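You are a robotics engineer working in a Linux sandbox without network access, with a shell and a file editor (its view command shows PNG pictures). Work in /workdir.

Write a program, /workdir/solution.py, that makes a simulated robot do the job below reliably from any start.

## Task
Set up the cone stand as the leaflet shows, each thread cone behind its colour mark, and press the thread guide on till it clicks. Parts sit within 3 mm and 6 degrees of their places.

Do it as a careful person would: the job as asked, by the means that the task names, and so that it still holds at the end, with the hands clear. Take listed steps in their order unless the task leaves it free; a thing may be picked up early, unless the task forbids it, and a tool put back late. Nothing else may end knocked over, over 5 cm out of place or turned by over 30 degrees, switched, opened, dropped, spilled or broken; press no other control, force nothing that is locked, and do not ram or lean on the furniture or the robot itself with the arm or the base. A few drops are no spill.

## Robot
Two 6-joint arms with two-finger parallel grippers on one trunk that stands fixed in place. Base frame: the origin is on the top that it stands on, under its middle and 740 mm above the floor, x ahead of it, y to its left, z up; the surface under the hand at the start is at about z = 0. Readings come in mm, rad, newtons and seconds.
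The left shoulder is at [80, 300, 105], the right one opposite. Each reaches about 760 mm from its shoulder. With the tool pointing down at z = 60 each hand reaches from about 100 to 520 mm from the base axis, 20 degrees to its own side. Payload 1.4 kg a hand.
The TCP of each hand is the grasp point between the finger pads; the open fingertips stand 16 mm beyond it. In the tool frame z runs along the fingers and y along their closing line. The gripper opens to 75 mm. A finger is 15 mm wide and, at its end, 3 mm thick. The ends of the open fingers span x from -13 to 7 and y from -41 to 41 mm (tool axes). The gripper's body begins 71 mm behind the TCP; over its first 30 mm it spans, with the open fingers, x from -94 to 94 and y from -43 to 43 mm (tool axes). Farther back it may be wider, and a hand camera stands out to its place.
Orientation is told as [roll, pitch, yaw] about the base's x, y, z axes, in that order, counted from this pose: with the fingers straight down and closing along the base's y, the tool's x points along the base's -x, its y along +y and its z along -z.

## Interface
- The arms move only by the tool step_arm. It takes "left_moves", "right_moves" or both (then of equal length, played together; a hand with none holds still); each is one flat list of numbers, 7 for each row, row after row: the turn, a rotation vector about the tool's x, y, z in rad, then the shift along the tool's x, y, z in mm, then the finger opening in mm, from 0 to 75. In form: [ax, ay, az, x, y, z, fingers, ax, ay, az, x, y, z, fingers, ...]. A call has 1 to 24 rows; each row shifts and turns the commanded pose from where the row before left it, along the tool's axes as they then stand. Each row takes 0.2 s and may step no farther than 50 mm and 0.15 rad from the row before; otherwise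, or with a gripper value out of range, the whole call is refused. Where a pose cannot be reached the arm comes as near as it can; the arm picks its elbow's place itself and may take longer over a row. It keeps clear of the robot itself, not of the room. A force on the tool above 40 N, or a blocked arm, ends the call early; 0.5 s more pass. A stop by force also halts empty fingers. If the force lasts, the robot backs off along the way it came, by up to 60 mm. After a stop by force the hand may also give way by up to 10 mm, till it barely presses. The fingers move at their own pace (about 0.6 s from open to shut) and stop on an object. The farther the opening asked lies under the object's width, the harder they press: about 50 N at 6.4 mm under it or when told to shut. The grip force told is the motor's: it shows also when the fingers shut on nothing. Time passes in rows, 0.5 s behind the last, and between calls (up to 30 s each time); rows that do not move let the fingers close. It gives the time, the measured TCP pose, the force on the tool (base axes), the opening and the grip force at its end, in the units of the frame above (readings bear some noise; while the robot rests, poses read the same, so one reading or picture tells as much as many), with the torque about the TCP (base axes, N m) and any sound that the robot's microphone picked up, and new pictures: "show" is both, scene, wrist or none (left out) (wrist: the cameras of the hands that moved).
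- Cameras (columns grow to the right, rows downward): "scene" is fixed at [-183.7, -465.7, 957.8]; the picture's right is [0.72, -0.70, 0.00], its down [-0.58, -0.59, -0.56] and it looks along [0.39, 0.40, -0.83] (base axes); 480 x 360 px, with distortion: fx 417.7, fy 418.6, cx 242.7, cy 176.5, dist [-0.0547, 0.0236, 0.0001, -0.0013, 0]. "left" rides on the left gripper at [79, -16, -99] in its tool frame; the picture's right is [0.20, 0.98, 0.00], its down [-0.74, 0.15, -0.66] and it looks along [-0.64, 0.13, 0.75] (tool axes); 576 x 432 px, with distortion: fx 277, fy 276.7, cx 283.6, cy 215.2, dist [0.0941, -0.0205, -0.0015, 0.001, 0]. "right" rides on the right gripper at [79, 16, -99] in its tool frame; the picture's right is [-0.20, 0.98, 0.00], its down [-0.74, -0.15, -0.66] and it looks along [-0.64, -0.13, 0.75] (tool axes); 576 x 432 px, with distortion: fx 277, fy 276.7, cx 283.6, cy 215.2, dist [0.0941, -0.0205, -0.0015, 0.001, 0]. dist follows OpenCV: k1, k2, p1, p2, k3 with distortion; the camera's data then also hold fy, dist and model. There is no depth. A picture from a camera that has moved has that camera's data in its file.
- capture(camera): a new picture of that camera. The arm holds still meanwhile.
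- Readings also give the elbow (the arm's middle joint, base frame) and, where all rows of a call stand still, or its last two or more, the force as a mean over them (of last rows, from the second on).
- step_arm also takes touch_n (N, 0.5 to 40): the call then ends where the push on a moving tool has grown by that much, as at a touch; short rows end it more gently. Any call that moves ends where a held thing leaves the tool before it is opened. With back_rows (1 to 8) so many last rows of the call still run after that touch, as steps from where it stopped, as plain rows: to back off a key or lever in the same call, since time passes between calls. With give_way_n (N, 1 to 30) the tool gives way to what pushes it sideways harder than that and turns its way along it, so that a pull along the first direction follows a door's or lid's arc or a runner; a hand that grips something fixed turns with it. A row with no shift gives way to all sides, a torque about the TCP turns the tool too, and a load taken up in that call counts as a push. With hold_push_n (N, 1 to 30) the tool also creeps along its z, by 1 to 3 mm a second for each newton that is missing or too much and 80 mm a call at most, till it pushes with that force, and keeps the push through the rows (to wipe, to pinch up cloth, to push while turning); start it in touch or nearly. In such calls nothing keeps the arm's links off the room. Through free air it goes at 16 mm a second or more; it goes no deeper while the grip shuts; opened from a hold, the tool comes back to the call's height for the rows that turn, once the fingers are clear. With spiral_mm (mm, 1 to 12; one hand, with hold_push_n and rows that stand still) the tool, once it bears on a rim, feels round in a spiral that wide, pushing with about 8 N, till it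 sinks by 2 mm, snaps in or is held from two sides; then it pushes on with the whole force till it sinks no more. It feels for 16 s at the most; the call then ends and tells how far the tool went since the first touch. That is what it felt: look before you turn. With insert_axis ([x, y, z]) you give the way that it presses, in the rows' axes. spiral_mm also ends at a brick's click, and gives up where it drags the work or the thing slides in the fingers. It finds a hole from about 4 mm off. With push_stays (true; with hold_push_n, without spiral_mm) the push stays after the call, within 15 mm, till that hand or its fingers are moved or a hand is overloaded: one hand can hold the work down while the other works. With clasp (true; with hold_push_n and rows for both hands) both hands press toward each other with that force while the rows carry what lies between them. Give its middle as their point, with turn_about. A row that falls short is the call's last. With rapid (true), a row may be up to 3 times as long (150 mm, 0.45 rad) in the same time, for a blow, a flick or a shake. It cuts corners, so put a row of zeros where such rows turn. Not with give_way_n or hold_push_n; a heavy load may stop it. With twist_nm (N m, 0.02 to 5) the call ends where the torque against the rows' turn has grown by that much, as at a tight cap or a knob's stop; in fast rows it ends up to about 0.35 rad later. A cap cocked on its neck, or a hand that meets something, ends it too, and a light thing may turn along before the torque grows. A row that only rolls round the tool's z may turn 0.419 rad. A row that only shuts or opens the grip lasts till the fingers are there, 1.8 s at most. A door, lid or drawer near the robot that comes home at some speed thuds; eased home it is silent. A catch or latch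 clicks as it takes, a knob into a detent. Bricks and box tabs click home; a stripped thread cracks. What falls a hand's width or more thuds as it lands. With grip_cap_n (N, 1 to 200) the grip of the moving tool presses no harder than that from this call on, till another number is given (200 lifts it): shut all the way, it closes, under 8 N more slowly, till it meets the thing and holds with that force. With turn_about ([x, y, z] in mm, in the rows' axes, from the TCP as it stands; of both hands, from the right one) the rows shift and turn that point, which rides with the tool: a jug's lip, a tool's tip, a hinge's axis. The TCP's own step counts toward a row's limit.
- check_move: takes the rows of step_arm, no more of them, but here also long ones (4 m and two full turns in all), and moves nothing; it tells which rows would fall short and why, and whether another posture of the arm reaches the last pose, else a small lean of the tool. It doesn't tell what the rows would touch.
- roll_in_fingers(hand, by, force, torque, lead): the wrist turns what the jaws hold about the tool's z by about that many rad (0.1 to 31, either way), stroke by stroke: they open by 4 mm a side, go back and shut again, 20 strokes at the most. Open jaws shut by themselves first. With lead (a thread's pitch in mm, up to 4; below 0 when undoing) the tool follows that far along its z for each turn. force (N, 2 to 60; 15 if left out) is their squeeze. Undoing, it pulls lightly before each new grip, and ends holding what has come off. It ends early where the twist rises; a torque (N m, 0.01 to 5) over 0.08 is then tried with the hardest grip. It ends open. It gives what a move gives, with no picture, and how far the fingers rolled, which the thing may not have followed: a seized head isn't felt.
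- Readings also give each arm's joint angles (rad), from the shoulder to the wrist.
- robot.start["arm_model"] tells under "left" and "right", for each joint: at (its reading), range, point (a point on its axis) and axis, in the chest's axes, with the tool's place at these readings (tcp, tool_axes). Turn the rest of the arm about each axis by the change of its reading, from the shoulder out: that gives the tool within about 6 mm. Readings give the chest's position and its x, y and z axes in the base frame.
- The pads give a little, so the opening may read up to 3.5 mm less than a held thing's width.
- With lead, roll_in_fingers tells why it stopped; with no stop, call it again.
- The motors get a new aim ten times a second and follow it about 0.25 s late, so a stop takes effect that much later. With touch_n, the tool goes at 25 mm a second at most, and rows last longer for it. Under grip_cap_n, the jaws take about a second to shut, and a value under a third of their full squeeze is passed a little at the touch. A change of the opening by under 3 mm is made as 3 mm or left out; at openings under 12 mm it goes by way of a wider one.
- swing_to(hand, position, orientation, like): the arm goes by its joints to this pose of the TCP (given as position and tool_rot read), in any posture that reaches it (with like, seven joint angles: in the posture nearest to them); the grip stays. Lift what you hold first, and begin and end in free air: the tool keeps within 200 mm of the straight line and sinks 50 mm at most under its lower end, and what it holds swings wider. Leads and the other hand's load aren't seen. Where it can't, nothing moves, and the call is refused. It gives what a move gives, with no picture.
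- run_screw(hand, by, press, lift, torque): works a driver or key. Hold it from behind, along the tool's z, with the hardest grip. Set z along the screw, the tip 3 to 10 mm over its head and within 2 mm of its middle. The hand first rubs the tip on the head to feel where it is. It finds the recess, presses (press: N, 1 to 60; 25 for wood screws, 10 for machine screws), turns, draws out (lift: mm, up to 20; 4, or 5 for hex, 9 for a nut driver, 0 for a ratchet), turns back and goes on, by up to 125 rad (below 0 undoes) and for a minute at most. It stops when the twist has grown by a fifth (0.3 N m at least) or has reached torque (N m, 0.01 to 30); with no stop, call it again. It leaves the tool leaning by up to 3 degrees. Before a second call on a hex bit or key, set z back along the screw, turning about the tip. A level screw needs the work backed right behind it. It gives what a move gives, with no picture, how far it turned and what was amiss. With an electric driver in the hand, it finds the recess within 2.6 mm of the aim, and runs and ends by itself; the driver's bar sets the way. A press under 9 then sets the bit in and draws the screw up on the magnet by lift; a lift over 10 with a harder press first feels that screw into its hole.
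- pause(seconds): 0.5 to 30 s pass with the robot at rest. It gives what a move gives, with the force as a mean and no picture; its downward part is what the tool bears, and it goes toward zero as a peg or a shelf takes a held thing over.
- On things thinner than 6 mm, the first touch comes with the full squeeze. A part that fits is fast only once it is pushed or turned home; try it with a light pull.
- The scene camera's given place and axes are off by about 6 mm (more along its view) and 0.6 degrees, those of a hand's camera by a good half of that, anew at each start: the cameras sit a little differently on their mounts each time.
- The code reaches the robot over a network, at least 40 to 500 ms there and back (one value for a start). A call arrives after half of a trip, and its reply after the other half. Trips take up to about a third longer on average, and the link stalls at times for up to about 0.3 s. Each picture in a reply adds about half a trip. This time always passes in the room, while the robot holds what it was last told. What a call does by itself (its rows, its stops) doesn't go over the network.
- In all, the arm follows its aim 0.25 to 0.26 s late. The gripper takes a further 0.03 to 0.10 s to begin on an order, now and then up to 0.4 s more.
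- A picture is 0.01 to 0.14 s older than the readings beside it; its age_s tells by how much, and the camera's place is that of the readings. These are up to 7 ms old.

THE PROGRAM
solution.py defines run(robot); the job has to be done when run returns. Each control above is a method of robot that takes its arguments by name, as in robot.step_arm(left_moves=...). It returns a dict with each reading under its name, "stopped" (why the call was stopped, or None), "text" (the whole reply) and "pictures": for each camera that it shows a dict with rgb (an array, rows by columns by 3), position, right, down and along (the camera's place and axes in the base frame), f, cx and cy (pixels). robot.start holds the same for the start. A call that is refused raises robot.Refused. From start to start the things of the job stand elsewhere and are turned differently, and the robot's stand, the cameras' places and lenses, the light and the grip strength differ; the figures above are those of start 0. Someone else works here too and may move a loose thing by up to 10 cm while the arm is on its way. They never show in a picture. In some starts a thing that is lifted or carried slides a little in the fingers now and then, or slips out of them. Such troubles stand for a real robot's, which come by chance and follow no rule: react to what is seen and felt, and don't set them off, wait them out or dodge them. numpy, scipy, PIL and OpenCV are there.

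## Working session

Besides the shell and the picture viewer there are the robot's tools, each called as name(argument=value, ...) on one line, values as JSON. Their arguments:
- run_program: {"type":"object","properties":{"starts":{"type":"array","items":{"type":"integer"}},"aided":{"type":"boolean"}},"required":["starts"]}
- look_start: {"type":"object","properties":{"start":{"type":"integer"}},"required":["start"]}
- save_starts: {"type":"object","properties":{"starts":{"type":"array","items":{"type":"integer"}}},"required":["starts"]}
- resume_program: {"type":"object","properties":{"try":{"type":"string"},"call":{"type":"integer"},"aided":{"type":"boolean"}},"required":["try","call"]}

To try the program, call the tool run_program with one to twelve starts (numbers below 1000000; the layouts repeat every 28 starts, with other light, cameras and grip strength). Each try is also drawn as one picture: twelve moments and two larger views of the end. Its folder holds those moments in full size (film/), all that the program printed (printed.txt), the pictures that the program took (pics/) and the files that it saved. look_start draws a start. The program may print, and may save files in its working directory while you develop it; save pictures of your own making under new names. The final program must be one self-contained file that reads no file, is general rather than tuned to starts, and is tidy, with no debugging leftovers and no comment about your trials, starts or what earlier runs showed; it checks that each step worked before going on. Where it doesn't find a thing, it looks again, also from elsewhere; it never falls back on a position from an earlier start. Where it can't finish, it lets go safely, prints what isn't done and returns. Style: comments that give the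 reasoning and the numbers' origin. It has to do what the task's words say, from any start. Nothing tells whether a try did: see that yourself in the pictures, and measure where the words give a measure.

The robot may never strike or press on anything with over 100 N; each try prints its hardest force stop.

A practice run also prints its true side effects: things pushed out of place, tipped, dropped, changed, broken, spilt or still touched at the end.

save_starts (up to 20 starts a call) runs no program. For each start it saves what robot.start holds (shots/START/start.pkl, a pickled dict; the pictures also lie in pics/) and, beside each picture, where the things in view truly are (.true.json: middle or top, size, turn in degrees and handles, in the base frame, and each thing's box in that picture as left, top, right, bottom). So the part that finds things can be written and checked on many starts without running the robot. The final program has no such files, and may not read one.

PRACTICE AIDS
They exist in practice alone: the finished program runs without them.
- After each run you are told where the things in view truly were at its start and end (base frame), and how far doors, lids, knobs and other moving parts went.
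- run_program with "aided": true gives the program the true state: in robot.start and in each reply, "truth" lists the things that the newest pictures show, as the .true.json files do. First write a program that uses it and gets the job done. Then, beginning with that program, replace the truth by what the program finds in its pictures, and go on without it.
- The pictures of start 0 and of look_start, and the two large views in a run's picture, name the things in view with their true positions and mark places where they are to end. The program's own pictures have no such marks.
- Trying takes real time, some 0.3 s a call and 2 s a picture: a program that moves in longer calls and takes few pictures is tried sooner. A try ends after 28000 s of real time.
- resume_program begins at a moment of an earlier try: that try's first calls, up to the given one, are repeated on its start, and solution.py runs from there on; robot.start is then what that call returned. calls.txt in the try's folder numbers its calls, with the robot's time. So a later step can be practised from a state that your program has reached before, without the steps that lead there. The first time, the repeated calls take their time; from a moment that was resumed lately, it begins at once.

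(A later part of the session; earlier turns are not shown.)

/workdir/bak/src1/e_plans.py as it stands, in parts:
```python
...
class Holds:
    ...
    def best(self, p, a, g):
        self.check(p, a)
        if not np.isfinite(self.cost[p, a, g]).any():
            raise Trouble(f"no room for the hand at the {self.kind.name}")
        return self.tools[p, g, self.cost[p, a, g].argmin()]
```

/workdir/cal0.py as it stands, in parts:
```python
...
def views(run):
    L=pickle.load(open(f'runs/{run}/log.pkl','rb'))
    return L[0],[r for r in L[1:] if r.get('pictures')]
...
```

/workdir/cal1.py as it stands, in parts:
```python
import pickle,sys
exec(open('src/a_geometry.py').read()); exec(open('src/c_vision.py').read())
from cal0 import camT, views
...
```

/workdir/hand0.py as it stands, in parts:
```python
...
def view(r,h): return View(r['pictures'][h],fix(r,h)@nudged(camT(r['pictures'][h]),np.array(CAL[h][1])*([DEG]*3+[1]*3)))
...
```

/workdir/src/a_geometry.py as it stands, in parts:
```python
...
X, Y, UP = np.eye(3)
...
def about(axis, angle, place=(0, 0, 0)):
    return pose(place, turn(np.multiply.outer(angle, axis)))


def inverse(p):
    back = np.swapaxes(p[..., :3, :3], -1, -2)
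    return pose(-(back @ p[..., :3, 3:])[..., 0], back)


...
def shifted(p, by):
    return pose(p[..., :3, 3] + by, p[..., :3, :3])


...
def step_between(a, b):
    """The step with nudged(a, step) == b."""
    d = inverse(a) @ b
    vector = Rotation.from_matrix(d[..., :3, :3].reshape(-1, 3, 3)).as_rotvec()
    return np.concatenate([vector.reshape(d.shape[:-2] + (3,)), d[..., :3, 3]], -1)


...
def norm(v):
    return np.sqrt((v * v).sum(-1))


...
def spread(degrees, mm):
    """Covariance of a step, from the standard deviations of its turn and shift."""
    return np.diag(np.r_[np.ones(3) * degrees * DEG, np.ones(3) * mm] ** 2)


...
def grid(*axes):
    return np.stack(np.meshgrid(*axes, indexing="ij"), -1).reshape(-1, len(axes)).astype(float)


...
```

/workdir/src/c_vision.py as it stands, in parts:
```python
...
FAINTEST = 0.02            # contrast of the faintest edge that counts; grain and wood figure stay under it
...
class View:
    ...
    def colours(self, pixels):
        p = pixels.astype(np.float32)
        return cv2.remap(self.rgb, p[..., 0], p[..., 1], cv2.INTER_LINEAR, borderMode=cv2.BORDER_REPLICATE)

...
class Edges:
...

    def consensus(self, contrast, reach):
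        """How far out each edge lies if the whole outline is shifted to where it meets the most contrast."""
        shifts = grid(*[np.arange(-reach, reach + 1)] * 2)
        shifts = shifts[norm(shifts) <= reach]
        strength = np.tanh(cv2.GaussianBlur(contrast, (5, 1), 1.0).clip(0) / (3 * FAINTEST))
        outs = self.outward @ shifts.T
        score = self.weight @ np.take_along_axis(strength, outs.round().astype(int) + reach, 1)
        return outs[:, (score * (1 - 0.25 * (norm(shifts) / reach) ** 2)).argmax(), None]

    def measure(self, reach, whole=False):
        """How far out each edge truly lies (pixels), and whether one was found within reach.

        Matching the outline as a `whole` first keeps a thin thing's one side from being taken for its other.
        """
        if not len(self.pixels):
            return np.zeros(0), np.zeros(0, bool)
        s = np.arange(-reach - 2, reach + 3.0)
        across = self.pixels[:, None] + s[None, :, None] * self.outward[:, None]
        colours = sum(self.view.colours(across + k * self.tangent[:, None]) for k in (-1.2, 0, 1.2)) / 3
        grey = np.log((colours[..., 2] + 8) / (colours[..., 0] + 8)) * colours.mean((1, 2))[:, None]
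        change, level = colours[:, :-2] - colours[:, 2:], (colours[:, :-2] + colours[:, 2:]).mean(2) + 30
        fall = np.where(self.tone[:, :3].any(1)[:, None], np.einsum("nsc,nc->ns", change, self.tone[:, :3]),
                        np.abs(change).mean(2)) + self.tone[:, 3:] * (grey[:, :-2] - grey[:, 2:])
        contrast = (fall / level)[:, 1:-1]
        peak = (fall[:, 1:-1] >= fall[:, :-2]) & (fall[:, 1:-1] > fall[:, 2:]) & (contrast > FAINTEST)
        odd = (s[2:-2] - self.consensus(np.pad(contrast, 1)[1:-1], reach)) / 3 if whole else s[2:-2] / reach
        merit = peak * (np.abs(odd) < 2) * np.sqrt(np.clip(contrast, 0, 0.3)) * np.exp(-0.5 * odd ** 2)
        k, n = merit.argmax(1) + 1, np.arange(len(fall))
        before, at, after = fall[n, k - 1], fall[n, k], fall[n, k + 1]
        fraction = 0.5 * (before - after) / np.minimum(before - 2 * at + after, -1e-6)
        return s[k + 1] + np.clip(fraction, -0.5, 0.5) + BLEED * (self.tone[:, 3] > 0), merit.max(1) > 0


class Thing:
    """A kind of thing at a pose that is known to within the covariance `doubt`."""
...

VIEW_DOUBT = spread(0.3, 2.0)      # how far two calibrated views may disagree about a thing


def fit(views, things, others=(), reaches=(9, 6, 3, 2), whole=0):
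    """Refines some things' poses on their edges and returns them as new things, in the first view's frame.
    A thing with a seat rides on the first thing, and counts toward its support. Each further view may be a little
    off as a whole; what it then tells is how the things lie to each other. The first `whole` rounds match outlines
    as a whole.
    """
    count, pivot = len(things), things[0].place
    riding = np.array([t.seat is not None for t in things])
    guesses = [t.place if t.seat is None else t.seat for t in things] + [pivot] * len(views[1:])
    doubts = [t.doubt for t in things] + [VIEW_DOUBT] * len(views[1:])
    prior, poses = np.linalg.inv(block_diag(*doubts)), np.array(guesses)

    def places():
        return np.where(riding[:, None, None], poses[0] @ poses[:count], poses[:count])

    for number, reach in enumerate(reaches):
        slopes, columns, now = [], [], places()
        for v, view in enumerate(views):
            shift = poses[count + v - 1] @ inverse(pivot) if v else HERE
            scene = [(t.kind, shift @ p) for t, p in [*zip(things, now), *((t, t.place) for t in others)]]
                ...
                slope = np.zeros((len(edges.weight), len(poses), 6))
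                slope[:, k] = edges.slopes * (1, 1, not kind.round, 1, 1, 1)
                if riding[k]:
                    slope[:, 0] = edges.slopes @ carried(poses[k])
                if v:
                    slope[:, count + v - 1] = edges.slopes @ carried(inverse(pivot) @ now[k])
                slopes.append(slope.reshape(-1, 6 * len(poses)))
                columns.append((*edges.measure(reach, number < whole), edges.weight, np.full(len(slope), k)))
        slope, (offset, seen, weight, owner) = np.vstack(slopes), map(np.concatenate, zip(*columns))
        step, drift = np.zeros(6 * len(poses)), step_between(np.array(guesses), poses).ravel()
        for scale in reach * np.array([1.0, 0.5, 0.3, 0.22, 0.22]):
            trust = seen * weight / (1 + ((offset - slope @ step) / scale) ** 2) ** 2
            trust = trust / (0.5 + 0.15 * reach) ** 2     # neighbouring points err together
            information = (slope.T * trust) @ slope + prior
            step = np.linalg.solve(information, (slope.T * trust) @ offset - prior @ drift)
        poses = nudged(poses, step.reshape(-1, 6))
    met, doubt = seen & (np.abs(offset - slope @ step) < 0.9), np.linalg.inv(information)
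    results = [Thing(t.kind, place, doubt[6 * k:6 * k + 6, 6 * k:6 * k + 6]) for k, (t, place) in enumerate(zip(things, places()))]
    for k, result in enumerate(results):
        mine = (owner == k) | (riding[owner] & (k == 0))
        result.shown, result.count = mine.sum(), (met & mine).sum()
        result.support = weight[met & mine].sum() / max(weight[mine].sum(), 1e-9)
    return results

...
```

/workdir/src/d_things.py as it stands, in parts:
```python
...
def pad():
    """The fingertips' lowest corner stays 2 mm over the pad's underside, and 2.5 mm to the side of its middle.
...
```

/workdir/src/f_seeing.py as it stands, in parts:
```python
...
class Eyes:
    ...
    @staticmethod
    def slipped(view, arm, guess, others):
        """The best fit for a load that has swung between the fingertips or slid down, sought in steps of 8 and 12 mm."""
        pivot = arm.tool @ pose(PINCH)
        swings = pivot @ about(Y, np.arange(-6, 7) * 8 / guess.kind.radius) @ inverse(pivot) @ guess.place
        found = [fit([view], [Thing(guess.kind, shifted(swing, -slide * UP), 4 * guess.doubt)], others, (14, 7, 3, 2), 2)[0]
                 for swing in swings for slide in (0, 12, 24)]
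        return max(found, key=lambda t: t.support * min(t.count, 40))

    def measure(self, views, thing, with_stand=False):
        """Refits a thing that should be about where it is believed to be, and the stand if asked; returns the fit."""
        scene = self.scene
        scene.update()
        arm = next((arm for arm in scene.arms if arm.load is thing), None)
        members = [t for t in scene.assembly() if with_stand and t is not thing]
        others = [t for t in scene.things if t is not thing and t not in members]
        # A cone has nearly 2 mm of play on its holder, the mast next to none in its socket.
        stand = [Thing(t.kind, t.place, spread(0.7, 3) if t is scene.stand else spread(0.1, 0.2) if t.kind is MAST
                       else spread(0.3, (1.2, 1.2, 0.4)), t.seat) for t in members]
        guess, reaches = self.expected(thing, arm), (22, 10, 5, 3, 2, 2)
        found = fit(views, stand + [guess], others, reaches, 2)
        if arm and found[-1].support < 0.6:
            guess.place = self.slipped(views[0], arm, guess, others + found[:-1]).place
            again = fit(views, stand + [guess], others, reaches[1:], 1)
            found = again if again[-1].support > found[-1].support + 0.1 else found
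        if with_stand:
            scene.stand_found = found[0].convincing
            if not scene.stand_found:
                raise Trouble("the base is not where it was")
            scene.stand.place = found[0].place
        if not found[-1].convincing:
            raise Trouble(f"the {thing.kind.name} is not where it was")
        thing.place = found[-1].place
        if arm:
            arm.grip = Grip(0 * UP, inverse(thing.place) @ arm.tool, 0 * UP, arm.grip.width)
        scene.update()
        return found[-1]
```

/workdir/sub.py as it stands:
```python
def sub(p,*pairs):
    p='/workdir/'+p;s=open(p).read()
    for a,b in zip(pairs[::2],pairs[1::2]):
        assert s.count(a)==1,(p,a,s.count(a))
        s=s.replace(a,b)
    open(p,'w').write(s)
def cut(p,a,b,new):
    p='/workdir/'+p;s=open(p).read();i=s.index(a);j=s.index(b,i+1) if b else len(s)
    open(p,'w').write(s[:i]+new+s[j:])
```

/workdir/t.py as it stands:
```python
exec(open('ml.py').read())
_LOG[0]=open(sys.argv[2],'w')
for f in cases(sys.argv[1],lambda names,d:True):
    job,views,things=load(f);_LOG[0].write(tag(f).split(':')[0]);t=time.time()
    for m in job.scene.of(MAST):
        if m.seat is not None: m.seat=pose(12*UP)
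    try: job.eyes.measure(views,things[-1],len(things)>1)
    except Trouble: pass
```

```bash
cd /workdir && cat > e.py <<'E'
from sub import *
cut('src/c_vision.py','    def consensus(','    def measure(','''    def consensus(self, contrast, roughness, reach):
        """How far out each edge lies if the whole outline is shifted to where it fits best.

        That is where it meets the most contrast, and where no edges of the ground run on into it.
        """
        shifts = grid(*[np.arange(-reach, reach + 1)] * 2)
        shifts = shifts[norm(shifts) <= reach]
        strength = np.tanh(cv2.GaussianBlur(contrast, (5, 1), 1.0).clip(0) / (3 * FAINTEST)) - np.tanh(roughness / (3 * FAINTEST))
        outs = self.outward @ shifts.T
        score = self.weight @ np.take_along_axis(strength, outs.round().astype(int) + reach, 1) / self.weight.sum()
        return outs[:, (score - 0.15 * (norm(shifts) / reach) ** 2).argmax(), None]

''')
sub('src/c_vision.py','''        odd = (s[2:-2] - self.consensus(np.pad(contrast, 1)[1:-1], reach)) / 3 if whole else s[2:-2] / reach
''','''        odd = s[2:-2] / reach
        if whole:
            inside = across[:, 2:-2] - 3 * self.outward[:, None]
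            one, other = (self.view.colours(inside + k * self.tangent[:, None]) for k in (-1.5, 1.5))
            roughness = np.abs(one - other).mean(2) / ((one + other).mean(2) + 30)
            odd = (s[2:-2] - self.consensus(contrast, roughness, reach)) / 3
''','''    prior, poses = np.linalg.inv(block_diag(*doubts)), np.array(guesses)
''','''    prior, poses = np.linalg.inv(block_diag(*doubts, SWELL ** 2 * np.eye(count * len(views)))), np.array(guesses)
''','''        slope, (offset, seen, weight, owner) = np.vstack(slopes), map(np.concatenate, zip(*columns))
        step, drift = np.zeros(6 * len(poses)), step_between(np.array(guesses), poses).ravel()
''','''        slope = np.c_[np.vstack(slopes), block_diag(*[np.ones((len(s), 1)) for s in slopes])]
        offset, seen, weight, owner = map(np.concatenate, zip(*columns))
        step, drift = np.zeros(len(prior)), np.r_[step_between(np.array(guesses), poses).ravel(), np.zeros(len(slopes))]
''','step.reshape(-1, 6))','step[:6 * len(poses)].reshape(-1, 6))',
'''VIEW_DOUBT = spread(0.3, 2.0)      # how far two calibrated views may disagree about a thing
''','''VIEW_DOUBT = spread(0.3, 2.0)      # how far two calibrated views may disagree about a thing
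SWELL = 0.25                       # pixels by which blur may widen or narrow a thing; so size tells little of distance
''')
sub('src/f_seeing.py','def slipped(view, arm','def slipped(views, arm','''        swings = pivot @ about(Y, np.arange(-6, 7) * 8 / guess.kind.radius) @ inverse(pivot) @ guess.place
        found = [fit([view], [Thing(guess.kind, shifted(swing, -slide * UP), 4 * guess.doubt)], others, (14, 7, 3, 2), 2)[0]
                 for swing in swings for slide in (0, 12, 24)]
        return max(found, key=lambda t: t.support * min(t.count, 40))
''','''        slips = grid(np.arange(-48, 49, 8), (0, 12, 24))
        places = pivot @ about(Y, slips[:, 0] / guess.kind.radius) @ inverse(pivot) @ guess.place
        found = [fit(views, [Thing(guess.kind, place, 2 * guess.doubt)], others, (14, 7, 3, 2), 2)[0]
                 for place in shifted(places, -slips[:, 1:] * UP)]
        return found[np.argmax([t.count / (t.shown + 5) for t in found] - slips.clip(-24, 24) ** 2 @ (1e-4, 2e-4))]
''','self.slipped(views[0], arm','self.slipped(views, arm')
E
python3 e.py; cat > mt.sh <<'E'
python3 t.py '023_start[012]' m1.txt & python3 t.py '023_start[569]' m2.txt; wait; cat m1.txt m2.txt > m.txt
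E
cp t.py mall.py; sed -i 's/t.py/mall.py/g' mt.sh; bash mt.sh; grep 'FAIL\|SLIP\|mast d.*rel\|guide d.*rel' m.txt | sed 's/  */ /g;s/ see //;s/\[ /[/g' | cut -c1-150
```

```text
0#476 v2 base d[0.2 0.8 1.8] 0.6deg s0.89 n370 | mast d[1.3 7.2 1.3] 0.8deg s0.71 n80 rel [-5.6 -1.4 57.9] [0.1 -0.3] 
0#478 v3 base d[2.2 -2.2 1.5] 0.3deg s0.87 n642 | mast d[1.3 11.4 1.4] 1.5deg s0.79 n122 rel [-5.3 -1.8 57.9] [-0.1 -0.2] 
0#484 v2 base d[1.9 -3.7 1.8] 0.6deg s0.83 n321 | mast d[1.6 12. 0. ] 1.9deg s0.87 n86 rel [-23.2 2.9 28.1] [3. -0.8] 
0#487 v2 base d[0.1 -3.6 0.5] 0.3deg s0.83 n311 | mast d[2. 14.8 -0.8] 3.3deg s0.65 n58 rel [-16.7 -2.6 54.1] [3.6 0.2] 
0#490 v2 base d[1.7 -3.7 1.3] 0.3deg s0.84 n312 | mast d[1.6 15.9 -1.2] 3.8deg s0.63 n53 rel [-18.5 -0. 59.4] [3.2 -0.2] 
0#492 v3 base d[-0.1 -3.4 2.3] 0.6deg s0.85 n610 | mast d[2.7 13.4 0.8] 0.6deg s0.87 n132 rel [-18.3 0.8 61.3] [-1.1 -0.5] 
0#501 v2 base d[0.2 -4.2 2.3] 0.8deg s0.82 n336 | mast d[2.2 12.4 0.7] 1.0deg s0.90 n108 rel [-20.6 2.7 23.5] [1. -0.8] 
0#506 v2 base d[0.2 -0.6 -1.8] 0.5deg s0.83 n346 | mast d[1.3 -3. 1. ] 1.6deg s0.72 n115 rel [2.3 1.2 14.8] [-0.3 -0.6] 
0#521 v1 base d[-2.2 -1.3 2.2] 0.7deg s0.87 n61 | guide d[-0.2 0.3 0. ] 1.2deg s0.81 n76 rel [-0.3 2.3 231.1] [0.7 -0.7] 
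0#568 v2 base d[1.7 0.3 -0. ] 1.0deg s0.71 n140 | guide d[0.1 0.4 -0.2] 0.1deg s0.65 n103 rel [0.9 0.6 231.1] [0.7 0.7] FAIL
1#479 v2 base d[0.1 0.7 -0.9] 0.2deg s0.81 n443 | mast d[0. -0.3 0.3] 0.2deg s0.84 n95 rel [-2.8 2. 61.1] [0.6 -0.1] 
1#482 v3 base d[0.9 -1.6 -0.9] 0.5deg s0.78 n777 | mast d[-1.3 4.4 -1.5] 0.4deg s0.86 n159 rel [-2.8 1.8 59.6] [0.7 0. ] 
1#509 v2 base d[-1.7 -0. -1.2] 0.4deg s0.80 n431 | mast d[-0.9 -1.4 -0.2] 0.9deg s0.81 n92 rel [-5.5 1.2 61.7] [-0.5 -0.2] 
1#512 v2 base d[0. 0.5 -0.6] 0.4deg s0.81 n443 | mast d[-0.1 -0.7 -0.3] 0.4deg s0.88 n101 rel [2.8 0.7 62.4] [-0.3 0.1] 
1#515 v2 base d[2.8 -0.5 -0.8] 0.5deg s0.80 n427 | mast d[-1.4 4.8 -0.3] 0.5deg s0.91 n104 rel [-7.3 -3.5 59. ] [1. 0.] 
1#518 v3 base d[0.8 -1. -0.8] 0.5deg s0.79 n775 | mast d[-1.7 5.8 -0.5] 0.6deg s0.90 n167 rel [-7.3 -3.6 58.7] [0.5 0.2] 
1#526 v2 base d[0.1 0.4 -0.4] 0.3deg s0.81 n501 | mast d[-0.3 0.1 0. ] 0.3deg s0.96 n86 rel [-0.1 -0.3 23.1] [0.1 0.2] 
1#531 v2 base d[-0.2 -0.2 0.2] 0.2deg s0.82 n495 | mast d[0.2 -0.5 -1. ] 0.4deg s0.76 n130 rel [0.4 0.4 10.8] [0. 0.1] 
1#552 v1 base d[-1.3 0.4 1. ] 0.2deg s0.97 n172 | guide d[0.2 0.1 -0.2] 0.4deg s0.78 n61 rel [0.6 1.3 231.2] [0.3 -0.5] 
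1#556 v1 base d[-1. 0.8 0.6] 0.5deg s0.93 n183 | guide d[-0.1 -0.1 0.1] 0.2deg s0.69 n55 rel [-1.3 0. 194.5] [0.5 0.6] 
1#560 v1 base d[-1.1 -0.1 1.5] 0.1deg s0.95 n160 | guide d[1.2 -2.2 0.5] 1.2deg s0.73 n66 rel [-0.2 0.5 190.2] [-0.6 0.6] 
2#433 v1 mast d[-0.2 -7.9 -11.9] 3.7deg s0.76 n44 at [412.7 76.3 31. ] SLIPFIT
2#439 v2 base d[1.1 0.7 0.6] 0.2deg s0.84 n456 | mast d[0.5 0.1 0.3] 0.3deg s0.85 n88 rel [-1.6 1. 60.8] [0.4 -0.3] 
2#442 v3 base d[0.8 0.3 -0. ] 0.4deg s0.82 n802 | mast d[-0.1 -0.4 0.1] 0.2deg s0.89 n154 rel [-1.4 0.7 60.9] [0.3 -0.1] 
2#447 v2 base d[0.7 -0.6 0.2] 0.5deg s0.85 n524 | mast d[0.1 -0.1 -0. ] 0.3deg s0.90 n85 rel [0.1 -0.6 24.2] [0.1 -0.5] 
2#452 v2 base d[3.4 0.8 -0.3] 0.3deg s0.86 n498 | mast d[2.5 0.6 -1.4] 0.4deg s0.83 n137 rel [0.2 -0.9 10.9] [0.1 -0. ] 
2#472 v2 base d[-1.3 -0.6 0.9] 0.2deg s0.85 n291 | guide d[0.2 0.3 -0.3] 0.4deg s0.78 n78 rel [-1.4 0.2 230.9] [0.1 -0.4] 
2#479 v2 base d[-1.2 -1.4 0.6] 0.4deg s0.86 n312 | guide d[0.2 0.4 -0.4] 0.7deg s0.73 n94 rel [-1. 0.7 191.6] [0.6 0.3] 
2#484 v2 base d[-1.3 -0.4 1. ] 0.1deg s0.87 n279 | guide d[-1.2 0.3 0.3] 1.1deg s0.79 n122 rel [0.6 -0.1 190.4] [-0.6 0.6] 
5#345 v1 cone d[2.7 -0.6 -30. ] 1.1deg s0.77 n80 at [391.6 -394. 9.5] SLIPFIT
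5#519 v1 base d[0.8 1.7 -4.7] 0.4deg s0.87 n116 | mast d[0.3 -0.2 -0. ] 0.1deg s0.89 n57 rel [1.8 -0.9 68.4] [-0.1 0.1] 
5#538 v1 base d[0.8 0.9 -3.7] 0.3deg s0.86 n121 | mast d[1. -0.2 0. ] 0.3deg s0.92 n57 rel [-3.3 -0.4 64.1] [0.2 -0.2] 
5#558 v1 base d[2.1 1. -2.3] 0.2deg s0.89 n142 | mast d[1.3 0.2 0. ] 0.2deg s0.89 n55 rel [-3. -2.8 60.8] [0.2 -0.1] 
6#102 v2 base d[0. -0.6 -0.4] 0.3deg s0.94 n235 | pad d[-0.8 -0.7 2.1] 17.1deg s0.83 n47 rel [-134.4 0.5 80.1] [-14.7 6.6] SLIPFIT
6#111 v3 base d[0.4 0. -0. ] 0.1deg s0.93 n382 | pad d[0. -0.1 0. ] 0.2deg s0.48 n51 rel [-133.3 -0.3 107.2] [-0.4 -1.5] FAIL SLIPFIT
6#143 v2 base d[-0.3 0.2 0.8] 0.2deg s0.93 n302 | pad d[2.4 -2.7 -6.9] 9.6deg s0.91 n87 rel [-131.2 0. 86.4] [7.5 -5.4] SLIPFIT
6#146 v2 base d[-0.4 0. 0.5] 0.3deg s0.94 n292 | pad d[0.8 -4. -1. ] 18.2deg s0.51 n49 rel [-126.9 0.7 105.5] [5.9 -16.9] FAIL SLIPFIT
6#249 v2 base d[-0.4 -0.3 -0.7] 0.3deg s0.93 n299 | pad d[-0.7 -3.8 -4.6] 61.7deg s0.61 n38 rel [-129.3 -0.7 68. ] [-49.4 9.8] SLIPFIT
6#322 v1 pad d[0.3 -4. 4.1] 35.8deg s1.00 n21 at [270.7 -69.3 46.1] SLIPFIT
6#379 v2 base d[-0.4 0.2 -0.2] 0.1deg s0.95 n406 | pad d[-2.1 -2.2 3.4] 10.7deg s0.71 n58 rel [-52.1 -2.3 76. ] [-5. 9.2] SLIPFIT
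9#281 v2 base d[1. 0.5 0.3] 0.2deg s0.92 n378 | holder d[-0. -0.3 0.1] 0.7deg s0.54 n37 rel [-52.7 0.4 67.3] [-0.5 -0.3] SLIPFIT
9#309 v2 base d[0.1 0.5 -0.6] 0.2deg s0.84 n164 | holder d[-4. 4. -0.3] 9.6deg s0.65 n43 rel [-133.2 -1.1 75.3] [4.7 6.5] SLIPFIT
9#525 v1 base d[-1.7 1.9 1.5] 0.3deg s0.93 n167 | guide d[0.1 0.3 -0.4] 0.6deg s0.76 n58 rel [1.6 0.5 229.9] [0.7 -0.3] 
9#530 v1 base d[-1.4 0.5 1. ] 0.3deg s0.91 n188 | guide d[0.1 0.3 -0.4] 0.5deg s0.73 n56 rel [-2. 1.2 193.9] [0.4 0.1] 
9#532 v1 base d[-1.5 1.5 1.4] 0.3deg s0.92 n167 | guide d[0.1 0.2 -0.2] 0.3deg s0.76 n58 rel [-0.2 0.4 228. ] [0.5 0.2] 
9#534 v1 base d[-1.8 1.8 1.4] 0.3deg s0.97 n168 | guide d[-0.1 -0.1 0.1] 0.3deg s0.72 n55 rel [-11.1 -1.1 232.8] [-1.1 0.9] 
9#539 v1 base d[-2.9 0.5 1.3] 0.8deg s0.83 n159 | guide d[-0.8 -0.3 0.2] 1.3deg s0.76 n57 rel [-14.3 1.8 206.3] [0.1 -0.9] 
9#558 v1 base d[1.7 1.1 0.9] 0.4deg s0.93 n163 | guide d[-0.1 -0.2 0.2] 0.6deg s0.78 n62 rel [-9.1 -7.4 232.6] [-1.4 1.3] 
9#578 v1 base d[1.5 0.4 0.8] 0.4deg s0.93 n165 | guide d[2.7 -2.8 5. ] 15.8deg s0.71 n61 rel [-8.4 -3.2 238.3] [-9.8 -13.2] SLIPFIT
9#597 v1 base d[3.3 -0.7 1. ] 0.3deg s0.98 n128 | guide d[-0.3 -2. 1.3] 4.1deg s0.68 n58 rel [-10.4 -7.3 234.4] [-5. -0.9] 
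9#615 v1 base d[2.4 0.8 1.7] 0.5deg s0.93 n111 | guide d[0. -0.4 0.2] 1.0deg s0.77 n64 rel [-8.7 -6. 231.6] [-2.1 0.7] 
9#657 v1 base d[4.8 -0.5 -0. ] 0.6deg s0.96 n128 | guide d[0.3 -0.2 -0. ] 0.6deg s0.81 n68 rel [-13.5 -8.7 238.2] [-2.1 0.4] 
```

```bash
cd /workdir && wc -l src/* && cat src/a_geometry.py src/b_arm.py
```

```text
   164 src/a_geometry.py
   289 src/b_arm.py
   296 src/c_vision.py
   226 src/d_things.py
   254 src/e_plans.py
   373 src/f_seeing.py
   313 src/g_job.py
  1915 total
"""Sets up the cone stand in the leaflet's order: felt pads, cone holders, thread cones, mast, thread guide.

The joint readings are degrees off, so the arms first calibrate themselves on what their cameras see. Things are
located by fitting their outlines to the hand cameras' pictures. Every move is planned against convex shapes of all
known things; a part that no single grip can bring to its place goes by way of the table. Before a part goes on, it
and the stand are measured in the same pictures, which cancels what is left of the arm's error.

Units are mm, rad and N. Sizes of things and of the hand were measured in pictures unless a comment says otherwise.
"""
from collections import namedtuple
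from itertools import islice, permutations

import cv2
import numpy as np
from scipy.linalg import block_diag
from scipy.optimize import least_squares
from scipy.spatial import ConvexHull
from scipy.spatial.transform import Rotation

DEG = np.pi / 180
X, Y, UP = np.eye(3)
HERE = np.eye(4)


class Trouble(Exception):
    """A step did not work out as expected."""


# ---------------------------------------------------------------- poses (4 x 4; leading axes broadcast)

def turn(vector):
    vector = np.asarray(vector, float)
    return Rotation.from_rotvec(vector.reshape(-1, 3)).as_matrix().reshape(vector.shape + (3,))


def pose(place=(0, 0, 0), matrix=np.eye(3)):
    place = np.asarray(place, float)
    result = np.zeros(np.broadcast_shapes(place.shape[:-1], matrix.shape[:-2]) + (4, 4))
    result[..., :3, :3], result[..., :3, 3], result[..., 3, 3] = matrix, place, 1
    return result


def about(axis, angle, place=(0, 0, 0)):
    return pose(place, turn(np.multiply.outer(angle, axis)))


def inverse(p):
    back = np.swapaxes(p[..., :3, :3], -1, -2)
    return pose(-(back @ p[..., :3, 3:])[..., 0], back)


def apply(p, points):
    points = np.asarray(points, float)
    if points.ndim == 1:
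        return p[..., :3, :3] @ points + p[..., :3, 3]
    return points @ np.swapaxes(p[..., :3, :3], -1, -2) + p[..., None, :3, 3]


def shifted(p, by):
    return pose(p[..., :3, 3] + by, p[..., :3, :3])


def nudged(p, step):
    """The pose moved by step = (turn, shift), both along its own axes."""
    return p @ pose(step[..., 3:], turn(step[..., :3]))


def step_between(a, b):
    """The step with nudged(a, step) == b."""
    d = inverse(a) @ b
    vector = Rotation.from_matrix(d[..., :3, :3].reshape(-1, 3, 3)).as_rotvec()
    return np.concatenate([vector.reshape(d.shape[:-2] + (3,)), d[..., :3, 3]], -1)


def between(a, b, count):
    """`count` poses on the straight way from a to b, the last being b."""
    return nudged(a, np.outer(np.arange(1, count + 1) / count, step_between(a, b)))


def where(p):
    return p[..., :3, 3]


def yaw_of(p):
    return np.arctan2(p[..., 1, 0], p[..., 0, 0])


def lean_of(p):
    return np.arccos(np.clip(p[..., 2, 2], -1, 1))


def norm(v):
    return np.sqrt((v * v).sum(-1))


def unit(v):
    return v / np.maximum(norm(v), 1e-9)[..., None]


def spread(degrees, mm):
    """Covariance of a step, from the standard deviations of its turn and shift."""
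    return np.diag(np.r_[np.ones(3) * degrees * DEG, np.ones(3) * mm] ** 2)


def carried(offset):
    """Turns a step of a pose p into the same motion as a step of p @ offset."""
    back = offset[:3, :3].T
    return np.block([[back, np.zeros((3, 3))], [back @ np.cross(np.eye(3), offset[:3, 3]).T, back]])


def circle(count):
    return np.arange(count) * 2 * np.pi / count


def grid(*axes):
    return np.stack(np.meshgrid(*axes, indexing="ij"), -1).reshape(-1, len(axes)).astype(float)


# ---------------------------------------------------------------- convex solids (as sets of corner points)

def block(width, depth, *heights):
    return grid((-width / 2, width / 2), (-depth / 2, depth / 2), heights)


def lathe(*profile, count=32):
    """Rings about z; the profile lists (radius, height)."""
    a = circle(count)
    return np.vstack([np.c_[r * np.cos(a), r * np.sin(a), np.full(count, z)] for r, z in profile])


def rounded(width, depth, radius, *heights):
    ring = apply(about(UP, np.pi / 32), lathe(*[(radius, z) for z in heights]))
    ring[:, :2] += np.sign(ring[:, :2]) * (width / 2 - radius, depth / 2 - radius)
    return ring


def along_x(points):
    return points[:, [2, 0, 1]]


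# The widest gap between two convex solids along any direction is a lower bound of their distance. These directions
# (the six axes first) are some 10 degrees apart, which gives away a few mm at most.
COMPASS = np.vstack([np.eye(3), -np.eye(3)] + [lathe((np.cos(e), np.sin(e)), count=int(48 * np.cos(e)))
                                               for e in np.arange(-80, 81, 10) * DEG]).astype(np.float32)
FAR = 45.0     # gaps wider than this are all alike


class Obstacles:
    def __init__(self, solids):
        self.extent = np.array([(s @ COMPASS.T).max(0) for s in solids], np.float32)

    def gap(self, bodies):
        """The least gap to any of the bodies, for each of their poses; a body is [pose, corner, xyz]."""
        least = np.full(len(bodies[0]), FAR, np.float32)
        for body in bodies:
            body = body.astype(np.float32)
            rough = (np.c_[body.min(1), -body.max(1)][:, None] - self.extent[:, :6]).max(2)
            n, m = np.nonzero(rough < least[:, None])
            rows, index = np.unique(n, return_inverse=True)
            near = np.full((len(rows), len(COMPASS)), np.inf, np.float32)
            for corner in body[rows].swapaxes(0, 1):
                np.minimum(near, corner @ COMPASS.T, out=near)
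            np.minimum.at(least, n, (near[index] - self.extent[m]).max(1))
        return least


# ---------------------------------------------------------------- the arms

DOWNWARD = pose(matrix=np.diag([-1.0, 1.0, -1.0]))    # the tool pose from which roll, pitch and yaw are counted
JOINTS = [0, 1, 3, 4, 5, 6]                           # the third of the seven readings is a fixed joint
WIDE_OPEN = 75.0


def aimed(yaw, tilt):
    """A tool with a level closing line, its fingers tilted from straight down toward the heading `yaw`."""
    return about(UP, yaw) @ about(Y, -tilt) @ DOWNWARD


def finger_solids(opening):
    """Tip and root of each wedge-shaped finger, in tool axes."""
    waist = [(7.1, 7.45, -11.1), (7.1, 0, -11.1), (-28.5, 0.7, -11.1)]
    tip = np.array([(7, 0, 16), (7, 2.73, 16), (-5.1, 0, 16), (-5.1, 2.73, 16)] + waist)
    root = np.array(waist + [(7.3, 26.8, -58), (7.3, 0, -58), (-72.7, 4.7, -58)])
    return [(s + Y * opening / 2) * (1, side, 1) for side in (1, -1) for s in (tip, root)]


class Chain:
    """An arm's kinematics in closed form: a turntable, three parallel pitch joints and two crossing wrist joints.

    Points in the arm's upright plane are complex numbers (radius - i height), so a pitch is a multiplication.
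    """

    def __init__(self, model, chest):
        points = apply(chest, np.array(model["point"])[JOINTS])
        axes = unit(np.array(model["axis"])[JOINTS]) @ chest[:3, :3].T
        tool = chest @ pose(model["tcp"], Rotation.from_matrix(np.transpose(model["tool_axes"])).as_matrix())
        wrist = points[5] + axes[5] * ((points[4] - points[5]) @ axes[5])
        self.foot = points[0] * (1, 1, 0)
        ahead, nose = np.cross(axes[1], UP), np.cross(tool[:3, 2], axes[1])
        sense = np.sign((axes * [UP, axes[1], axes[1], axes[1], -nose, tool[:3, 2]]).sum(1))    # the arms are mirrored
        flat = (np.vstack([points[1:4], wrist]) - self.foot) @ (ahead - 1j * UP)
        self.shoulder, self.upper, self.fore = flat[0], abs(flat[1] - flat[0]), abs(flat[2] - flat[1])
        self.hand = (flat[3] - flat[2]) / (unit(nose) @ (ahead - 1j * UP))
        self.wrist = apply(inverse(tool), wrist)
        self.limits = np.sort(sense * (np.array(model["range"]).T - model["at"])[:, JOINTS], 0) + self.angles(tool)
        self.limits[0, 2] = 0.3    # a straighter elbow adds no reach worth having and can't be steered finely

    def frames(self, q):
        """Poses of the upper arm, forearm, wrist motor and tool."""
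        frame = about(UP, q[..., 0], self.foot)
        frames = []
        for k, link in enumerate((self.shoulder, self.upper, self.fore)):
            frame = frame @ about(Y, q[..., k + 1], (link.real, 0, -link.imag))
            frames.append(frame)
        frame = frame @ about(-X, q[..., 4], (self.hand.real, 0, -self.hand.imag)) @ about(-UP, q[..., 5])
        return frames + [frame @ DOWNWARD @ pose(-self.wrist)]

    def tool(self, q):
        return self.frames(q)[3]

    def angles(self, tool):
        """Joint angles with the elbow up; out of reach, the elbow comes out straight, which is past its limit."""
        w = apply(tool, self.wrist) - self.foot
        heading = np.arctan2(w[..., 1], w[..., 0])
        m = about(UP, -heading) @ tool @ DOWNWARD
        pitch = np.arctan2(m[..., 0, 2], m[..., 2, 2])
        span = norm(w[..., :2]) - 1j * w[..., 2] - self.shoulder - self.hand * np.exp(1j * pitch)
        elbow = np.arccos(np.clip((abs(span) ** 2 - self.upper ** 2 - self.fore ** 2)
                                  / (2 * self.upper * self.fore), -1, 1))
        shoulder = np.angle(span) - np.angle(self.upper + self.fore * np.exp(1j * elbow))
        return np.stack([heading, shoulder, elbow, pitch - shoulder - elbow, np.arcsin(np.clip(m[..., 1, 2], -1, 1)),
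                         -np.arctan2(m[..., 1, 0], m[..., 1, 1])], -1)


# The palm with its racks, the wrist behind it and the camera with its stalk; all but the racks are grown by 4 mm.
def palm_solids(sign):
    camera = grid((62, 100), (-20 - 16 * sign, 20 - 16 * sign), (-124, -81))
    stalk = np.vstack([camera[camera[:, 2] < -100], grid((-30,), (-12, 12), (-150, -118))])
    return [grid((-99, 10), (-52, 52), (-58, -90)), lathe((36, -90), (36, -200), count=8) - 44 * X, camera, stalk]


LINKS = [grid((115, 295), (-40, 40), (-35, 35)), grid((-35, 280), (-35, 35), (-35, 55)),
         np.vstack([grid((-35, 60), (-38, 38), (35,)), grid((-35, 104), (-38, 38), (-45, -110))])]
HAND_MASS = np.array([-40.0, 0, -100])     # about the middle of the gripper's body

# What an arm's readings may be off by (standard deviations): joint zeros, sag of four joints for 300 mm of lever,
# the arm's footing, and the camera's mount once that is measured against the fingers.
ERROR_SIZES = np.r_[[3 * DEG] * 6, [0.5 * DEG] * 4, [0.3 * DEG] * 3, [2.0] * 3, [0.2 * DEG] * 3, [0.6] * 3]
STIFFNESS = np.array([80, 80, 80, 10, 10, 10]) * 1000.0    # of the joints, N mm / rad, from lag against force
FINGERTIP = np.array([7.0, 0, 16])         # the lowest corner of fingers that tilt forward
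PINCH = np.array([2.0, 0, 10])             # about where the fingers meet the parts
HARDEST_PUSH = 36                          # push fits take up to 30 N, and the arm stops itself at 40
DEAD_BAND = 7.0                            # by how much a command may turn back before the tool follows
TOUCH = 10.0                               # friction alone seldom shows as that much in a slow, straight move
ROW_MM, ROW_RAD = 35.0, 0.12               # well inside the longest row allowed


class Arm:
    """One arm. All poses that go in and out are true poses, as far as `errors` tells them from the readings."""

    def __init__(self, robot, side):
        start = robot.start
        self.robot, self.side, self.sign = robot, side, 1 if side == "left" else -1
        self.chain = Chain(start["arm_model"][side], pose(start["chest position"], np.transpose(start["chest axes"])))
        self.palm = palm_solids(self.sign)
        self.errors = np.zeros(len(ERROR_SIZES))
        self.opening = WIDE_OPEN
        self.load, self.grip = None, None       # the thing held, and how
        self.heard = ""
        self.note(start)
        self.mount = self.given_mount = inverse(self.reading) @ camera_of(start["pictures"][side])
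        self.mount_support = 0.5                # a fit of the fingers must be better than this to count

    def note(self, reply):
        angles = reply[self.side + "_tool_rot"]
        self.reading = pose(reply[self.side + "_position"], Rotation.from_euler("xyz", angles).as_matrix()) @ DOWNWARD
        self.width, self.reply = reply[self.side + "_opening"], reply
        self.heard += str(reply.get("heard", ""))
        return reply

    @property
    def holding(self):
        return self.width > 1.5 and self.reply[self.side + "_gripper_force"] > 1

    def slack(self, q, errors):
        """True minus read joint angles."""
        frames = self.chain.frames(q)
        mass = apply(frames[3], HAND_MASS)
        pivots = [(where(f), f[..., :3, 1]) for f in frames[:3]]
        pivots.append((apply(frames[3], self.chain.wrist), frames[2][..., :3, 0]))
        levers = np.stack([np.cross(mass - point, axis)[..., 2] for point, axis in pivots], -1)
        result = np.zeros_like(q) + errors[:6]
        result[..., 1:5] += errors[6:10] * levers / 300
        return result

    def footing(self, errors):
        return nudged(pose(self.chain.foot), errors[10:16]) @ pose(-self.chain.foot)

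    def true_angles(self, reading, errors):
        q = self.chain.angles(reading)
        return q + self.slack(q, errors)

    def true_camera(self, reading, errors):
        return self.footing(errors) @ self.chain.tool(self.true_angles(reading, errors)) @ nudged(self.mount, errors[16:])

    @property
    def q(self):
        return self.true_angles(self.reading, self.errors)

    @property
    def tool(self):
        return self.tool_at(self.q)

    @property
    def camera(self):
        return self.true_camera(self.reading, self.errors)

    def tool_at(self, q):
        return self.footing(self.errors) @ self.chain.tool(q)

    def angles_for(self, tool):
        return self.chain.angles(inverse(self.footing(self.errors)) @ tool)

    def room(self, q):
        """How far the joints stay from their limits, both as they are and as they are read."""
        low, high = self.chain.limits + np.sort([np.zeros(6), self.errors[:6]], 0)[::-1]
        return np.minimum(q - low, high - q).min(-1)

    def strain(self, tool, margin=0.025):
        """A cost for the posture at these tool poses; infinite where they are out of reach."""
        q = self.angles_for(tool)
        room = self.room(q)
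        outside = norm((apply(tool, self.chain.wrist) - self.chain.foot)[..., :2]) > 65     # off the turntable's axis
        cost = np.maximum(0, 1 - room / 0.2) ** 2 + 0.2 * q[..., 4] ** 2 + 0.05 * q[..., 5] ** 2
        return np.where((room > margin) & outside, cost, np.inf)

    def drawn_in(self, heading, radius):
        """A tool pose over the table's things, close to the arm's foot, from which the camera sees them well."""
        return about(UP, heading, self.chain.foot) @ shifted(aimed(0, 17 * DEG), (radius, 0, 125 + 0.35 * radius))

    def bodies(self, q, opening=None, loaded=True):
        """The solids of the fingers, hand, links and load, at these joint angles."""
        frames = [self.footing(self.errors) @ f for f in self.chain.frames(q)]
        hand = finger_solids(self.width if opening is None else opening) + self.palm
        if loaded and self.load:
            hand = hand + [apply(inverse(self.grip.tool), s) for s in self.load.kind.solids]
        return [apply(frames[3], s) for s in hand] + [apply(f, s) for f, s in zip(frames, LINKS)]

    def load_gap(self, q):
        """How far the load stays from the arm's own upper arm and forearm."""
        frames = self.chain.frames(q)
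        load = frames[3] @ inverse(self.grip.tool)
        return np.min([Obstacles([link]).gap([apply(inverse(frame) @ load, s) for s in self.load.kind.solids])
                       for frame, link in zip(frames, LINKS[:2])], 0)

    def steps_along(self, path):
        """Rows through these joint angles.

        They are steps from the present reading. So whatever the soft joints lag behind their command is kept, and
        each move makes up for what the one before fell short.
        """
        read = path - self.slack(path - self.errors[:6], self.errors)
        poses = np.concatenate([self.reading[None], self.chain.tool(read)])
        steps = []
        for a, b in zip(poses, poses[1:]):
            step = step_between(a, b)
            part = np.concatenate([a[None], between(a, b, int(max(norm(step[:3]) / ROW_RAD, norm(step[3:]) / ROW_MM)) + 1)])
            steps += list(step_between(part[:-1], part[1:]))
        return steps

    def play(self, steps, **options):
        """Sends steps as rows; returns why they were stopped, if they were."""
        for first in range(0, len(steps), 24):
            rows = [float(v) for step in steps[first:first + 24] for v in (*step, self.opening)]
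            if self.note(self.robot.step_arm(**{self.side + "_moves": rows}, **options))["stopped"]:
                break
        return self.reply["stopped"]

    def follow(self, path, **options):
        """Goes through these joint angles; tells whether a touch that was asked for ended that early."""
        for _ in range(12):
            stopped = self.play(self.steps_along(path), **options)
            if not stopped or (options and "left the tool" not in stopped):
                return bool(stopped)
            # Felt that gives way is at times taken for lost. Then the fingers still press on it.
            if "left the tool" not in stopped or not self.holding:
                break
            path = path[norm(path - self.q).argmin():]
        raise Trouble(f"the {self.side} arm {stopped}")

    def slide(self, goal, pace=12.0, **options):
        """Goes straight to a tool pose, `pace` mm a row."""
        step = step_between(self.tool, goal)
        count = int((norm(step[3:]) + 150 * norm(step[:3])) / pace) + 1
        return self.follow(self.angles_for(between(self.tool, goal, count)), **options)

    def approach(self, goal, way, within=1.0):
        """Comes to a tool pose along the direction `way`; returns how far short of it the hand was held up.

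        A joint at rest sticks and then jumps, but one that keeps going one way keeps a steady lag. So the rest of
        the way is halved again and again, and each step makes up for the one before.
        """
        lost = 0.0
        for _ in range(10):
            miss = where(goal) - where(self.tool)
            rest = miss @ way
            if rest < -2 or (rest < 1.5 and norm(miss - rest * way) < within):
                break
            aim = shifted(goal, -max(0, rest / 2 - 2) * way)
            stopped = self.slide(aim, 3.5, touch_n=TOUCH)
            lost += DEAD_BAND if stopped else (where(aim) - where(self.tool)) @ way
            if lost > 1.9 * DEAD_BAND:
                return (where(goal) - where(self.tool)) @ way
        return 0.0

    def sink(self, depth, force=TOUCH):
        """Goes straight down from where the tool is, till it bears on something; returns how far it got."""
        goal = shifted(self.tool, -depth * UP)
        for _ in range(12):       # friction may pass for a touch, but not twice at one place
            before = where(self.tool)[2]
            stopped = self.slide(shifted(self.tool, (where(goal)[2] - before) * UP), 4.0, touch_n=force)
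            if not stopped or before - where(self.tool)[2] < 2:
                break
        return depth - (where(self.tool) - where(goal))[2]

    def yielding(self, q):
        """How far each joint gives way, for each newton with which the fingertips press straight down."""
        heights = apply(self.tool_at(q[..., None, :] + 1e-4 * np.eye(7, 6, -1)), FINGERTIP)[..., 2]
        return (heights[..., :1] - heights[..., 1:]) / 1e-4 / STIFFNESS

    def press(self, done):
        """Presses down on what the fingertips touch, 3 N more at a time, till done() holds; then eases off.

        A command that merely went down would also push sideways, since the wrist is softer than the arm. So each
        joint's command goes ahead by just what that joint will give way.
        """
        ramp = self.chain.tool(self.chain.angles(self.reading) + np.outer(np.arange(HARDEST_PUSH + 1), self.yielding(self.q)))
        for level in range(3, HARDEST_PUSH + 1, 3):
            if self.play(step_between(ramp[level - 3:level], ramp[level - 2:level + 1])):
                raise Trouble(f"the {self.side} arm {self.reply['stopped']}")
            force = np.array(self.reply[self.side + "_force"])
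            if done() or force[2] > HARDEST_PUSH - 3 or force[2] < 0.6 * level - 4 or norm(force[:2]) > 8:
                break
        self.play(step_between(ramp[level:0:-1], ramp[level - 1::-1]))

    def fingers(self, opening, **options):
        self.opening = float(min(opening, WIDE_OPEN))
        self.play([np.zeros(6)] * 3, **options)


def camera_of(picture):
    axes = np.transpose([picture["right"], picture["down"], picture["along"]])
    return pose(picture["position"], Rotation.from_matrix(axes).as_matrix())
```

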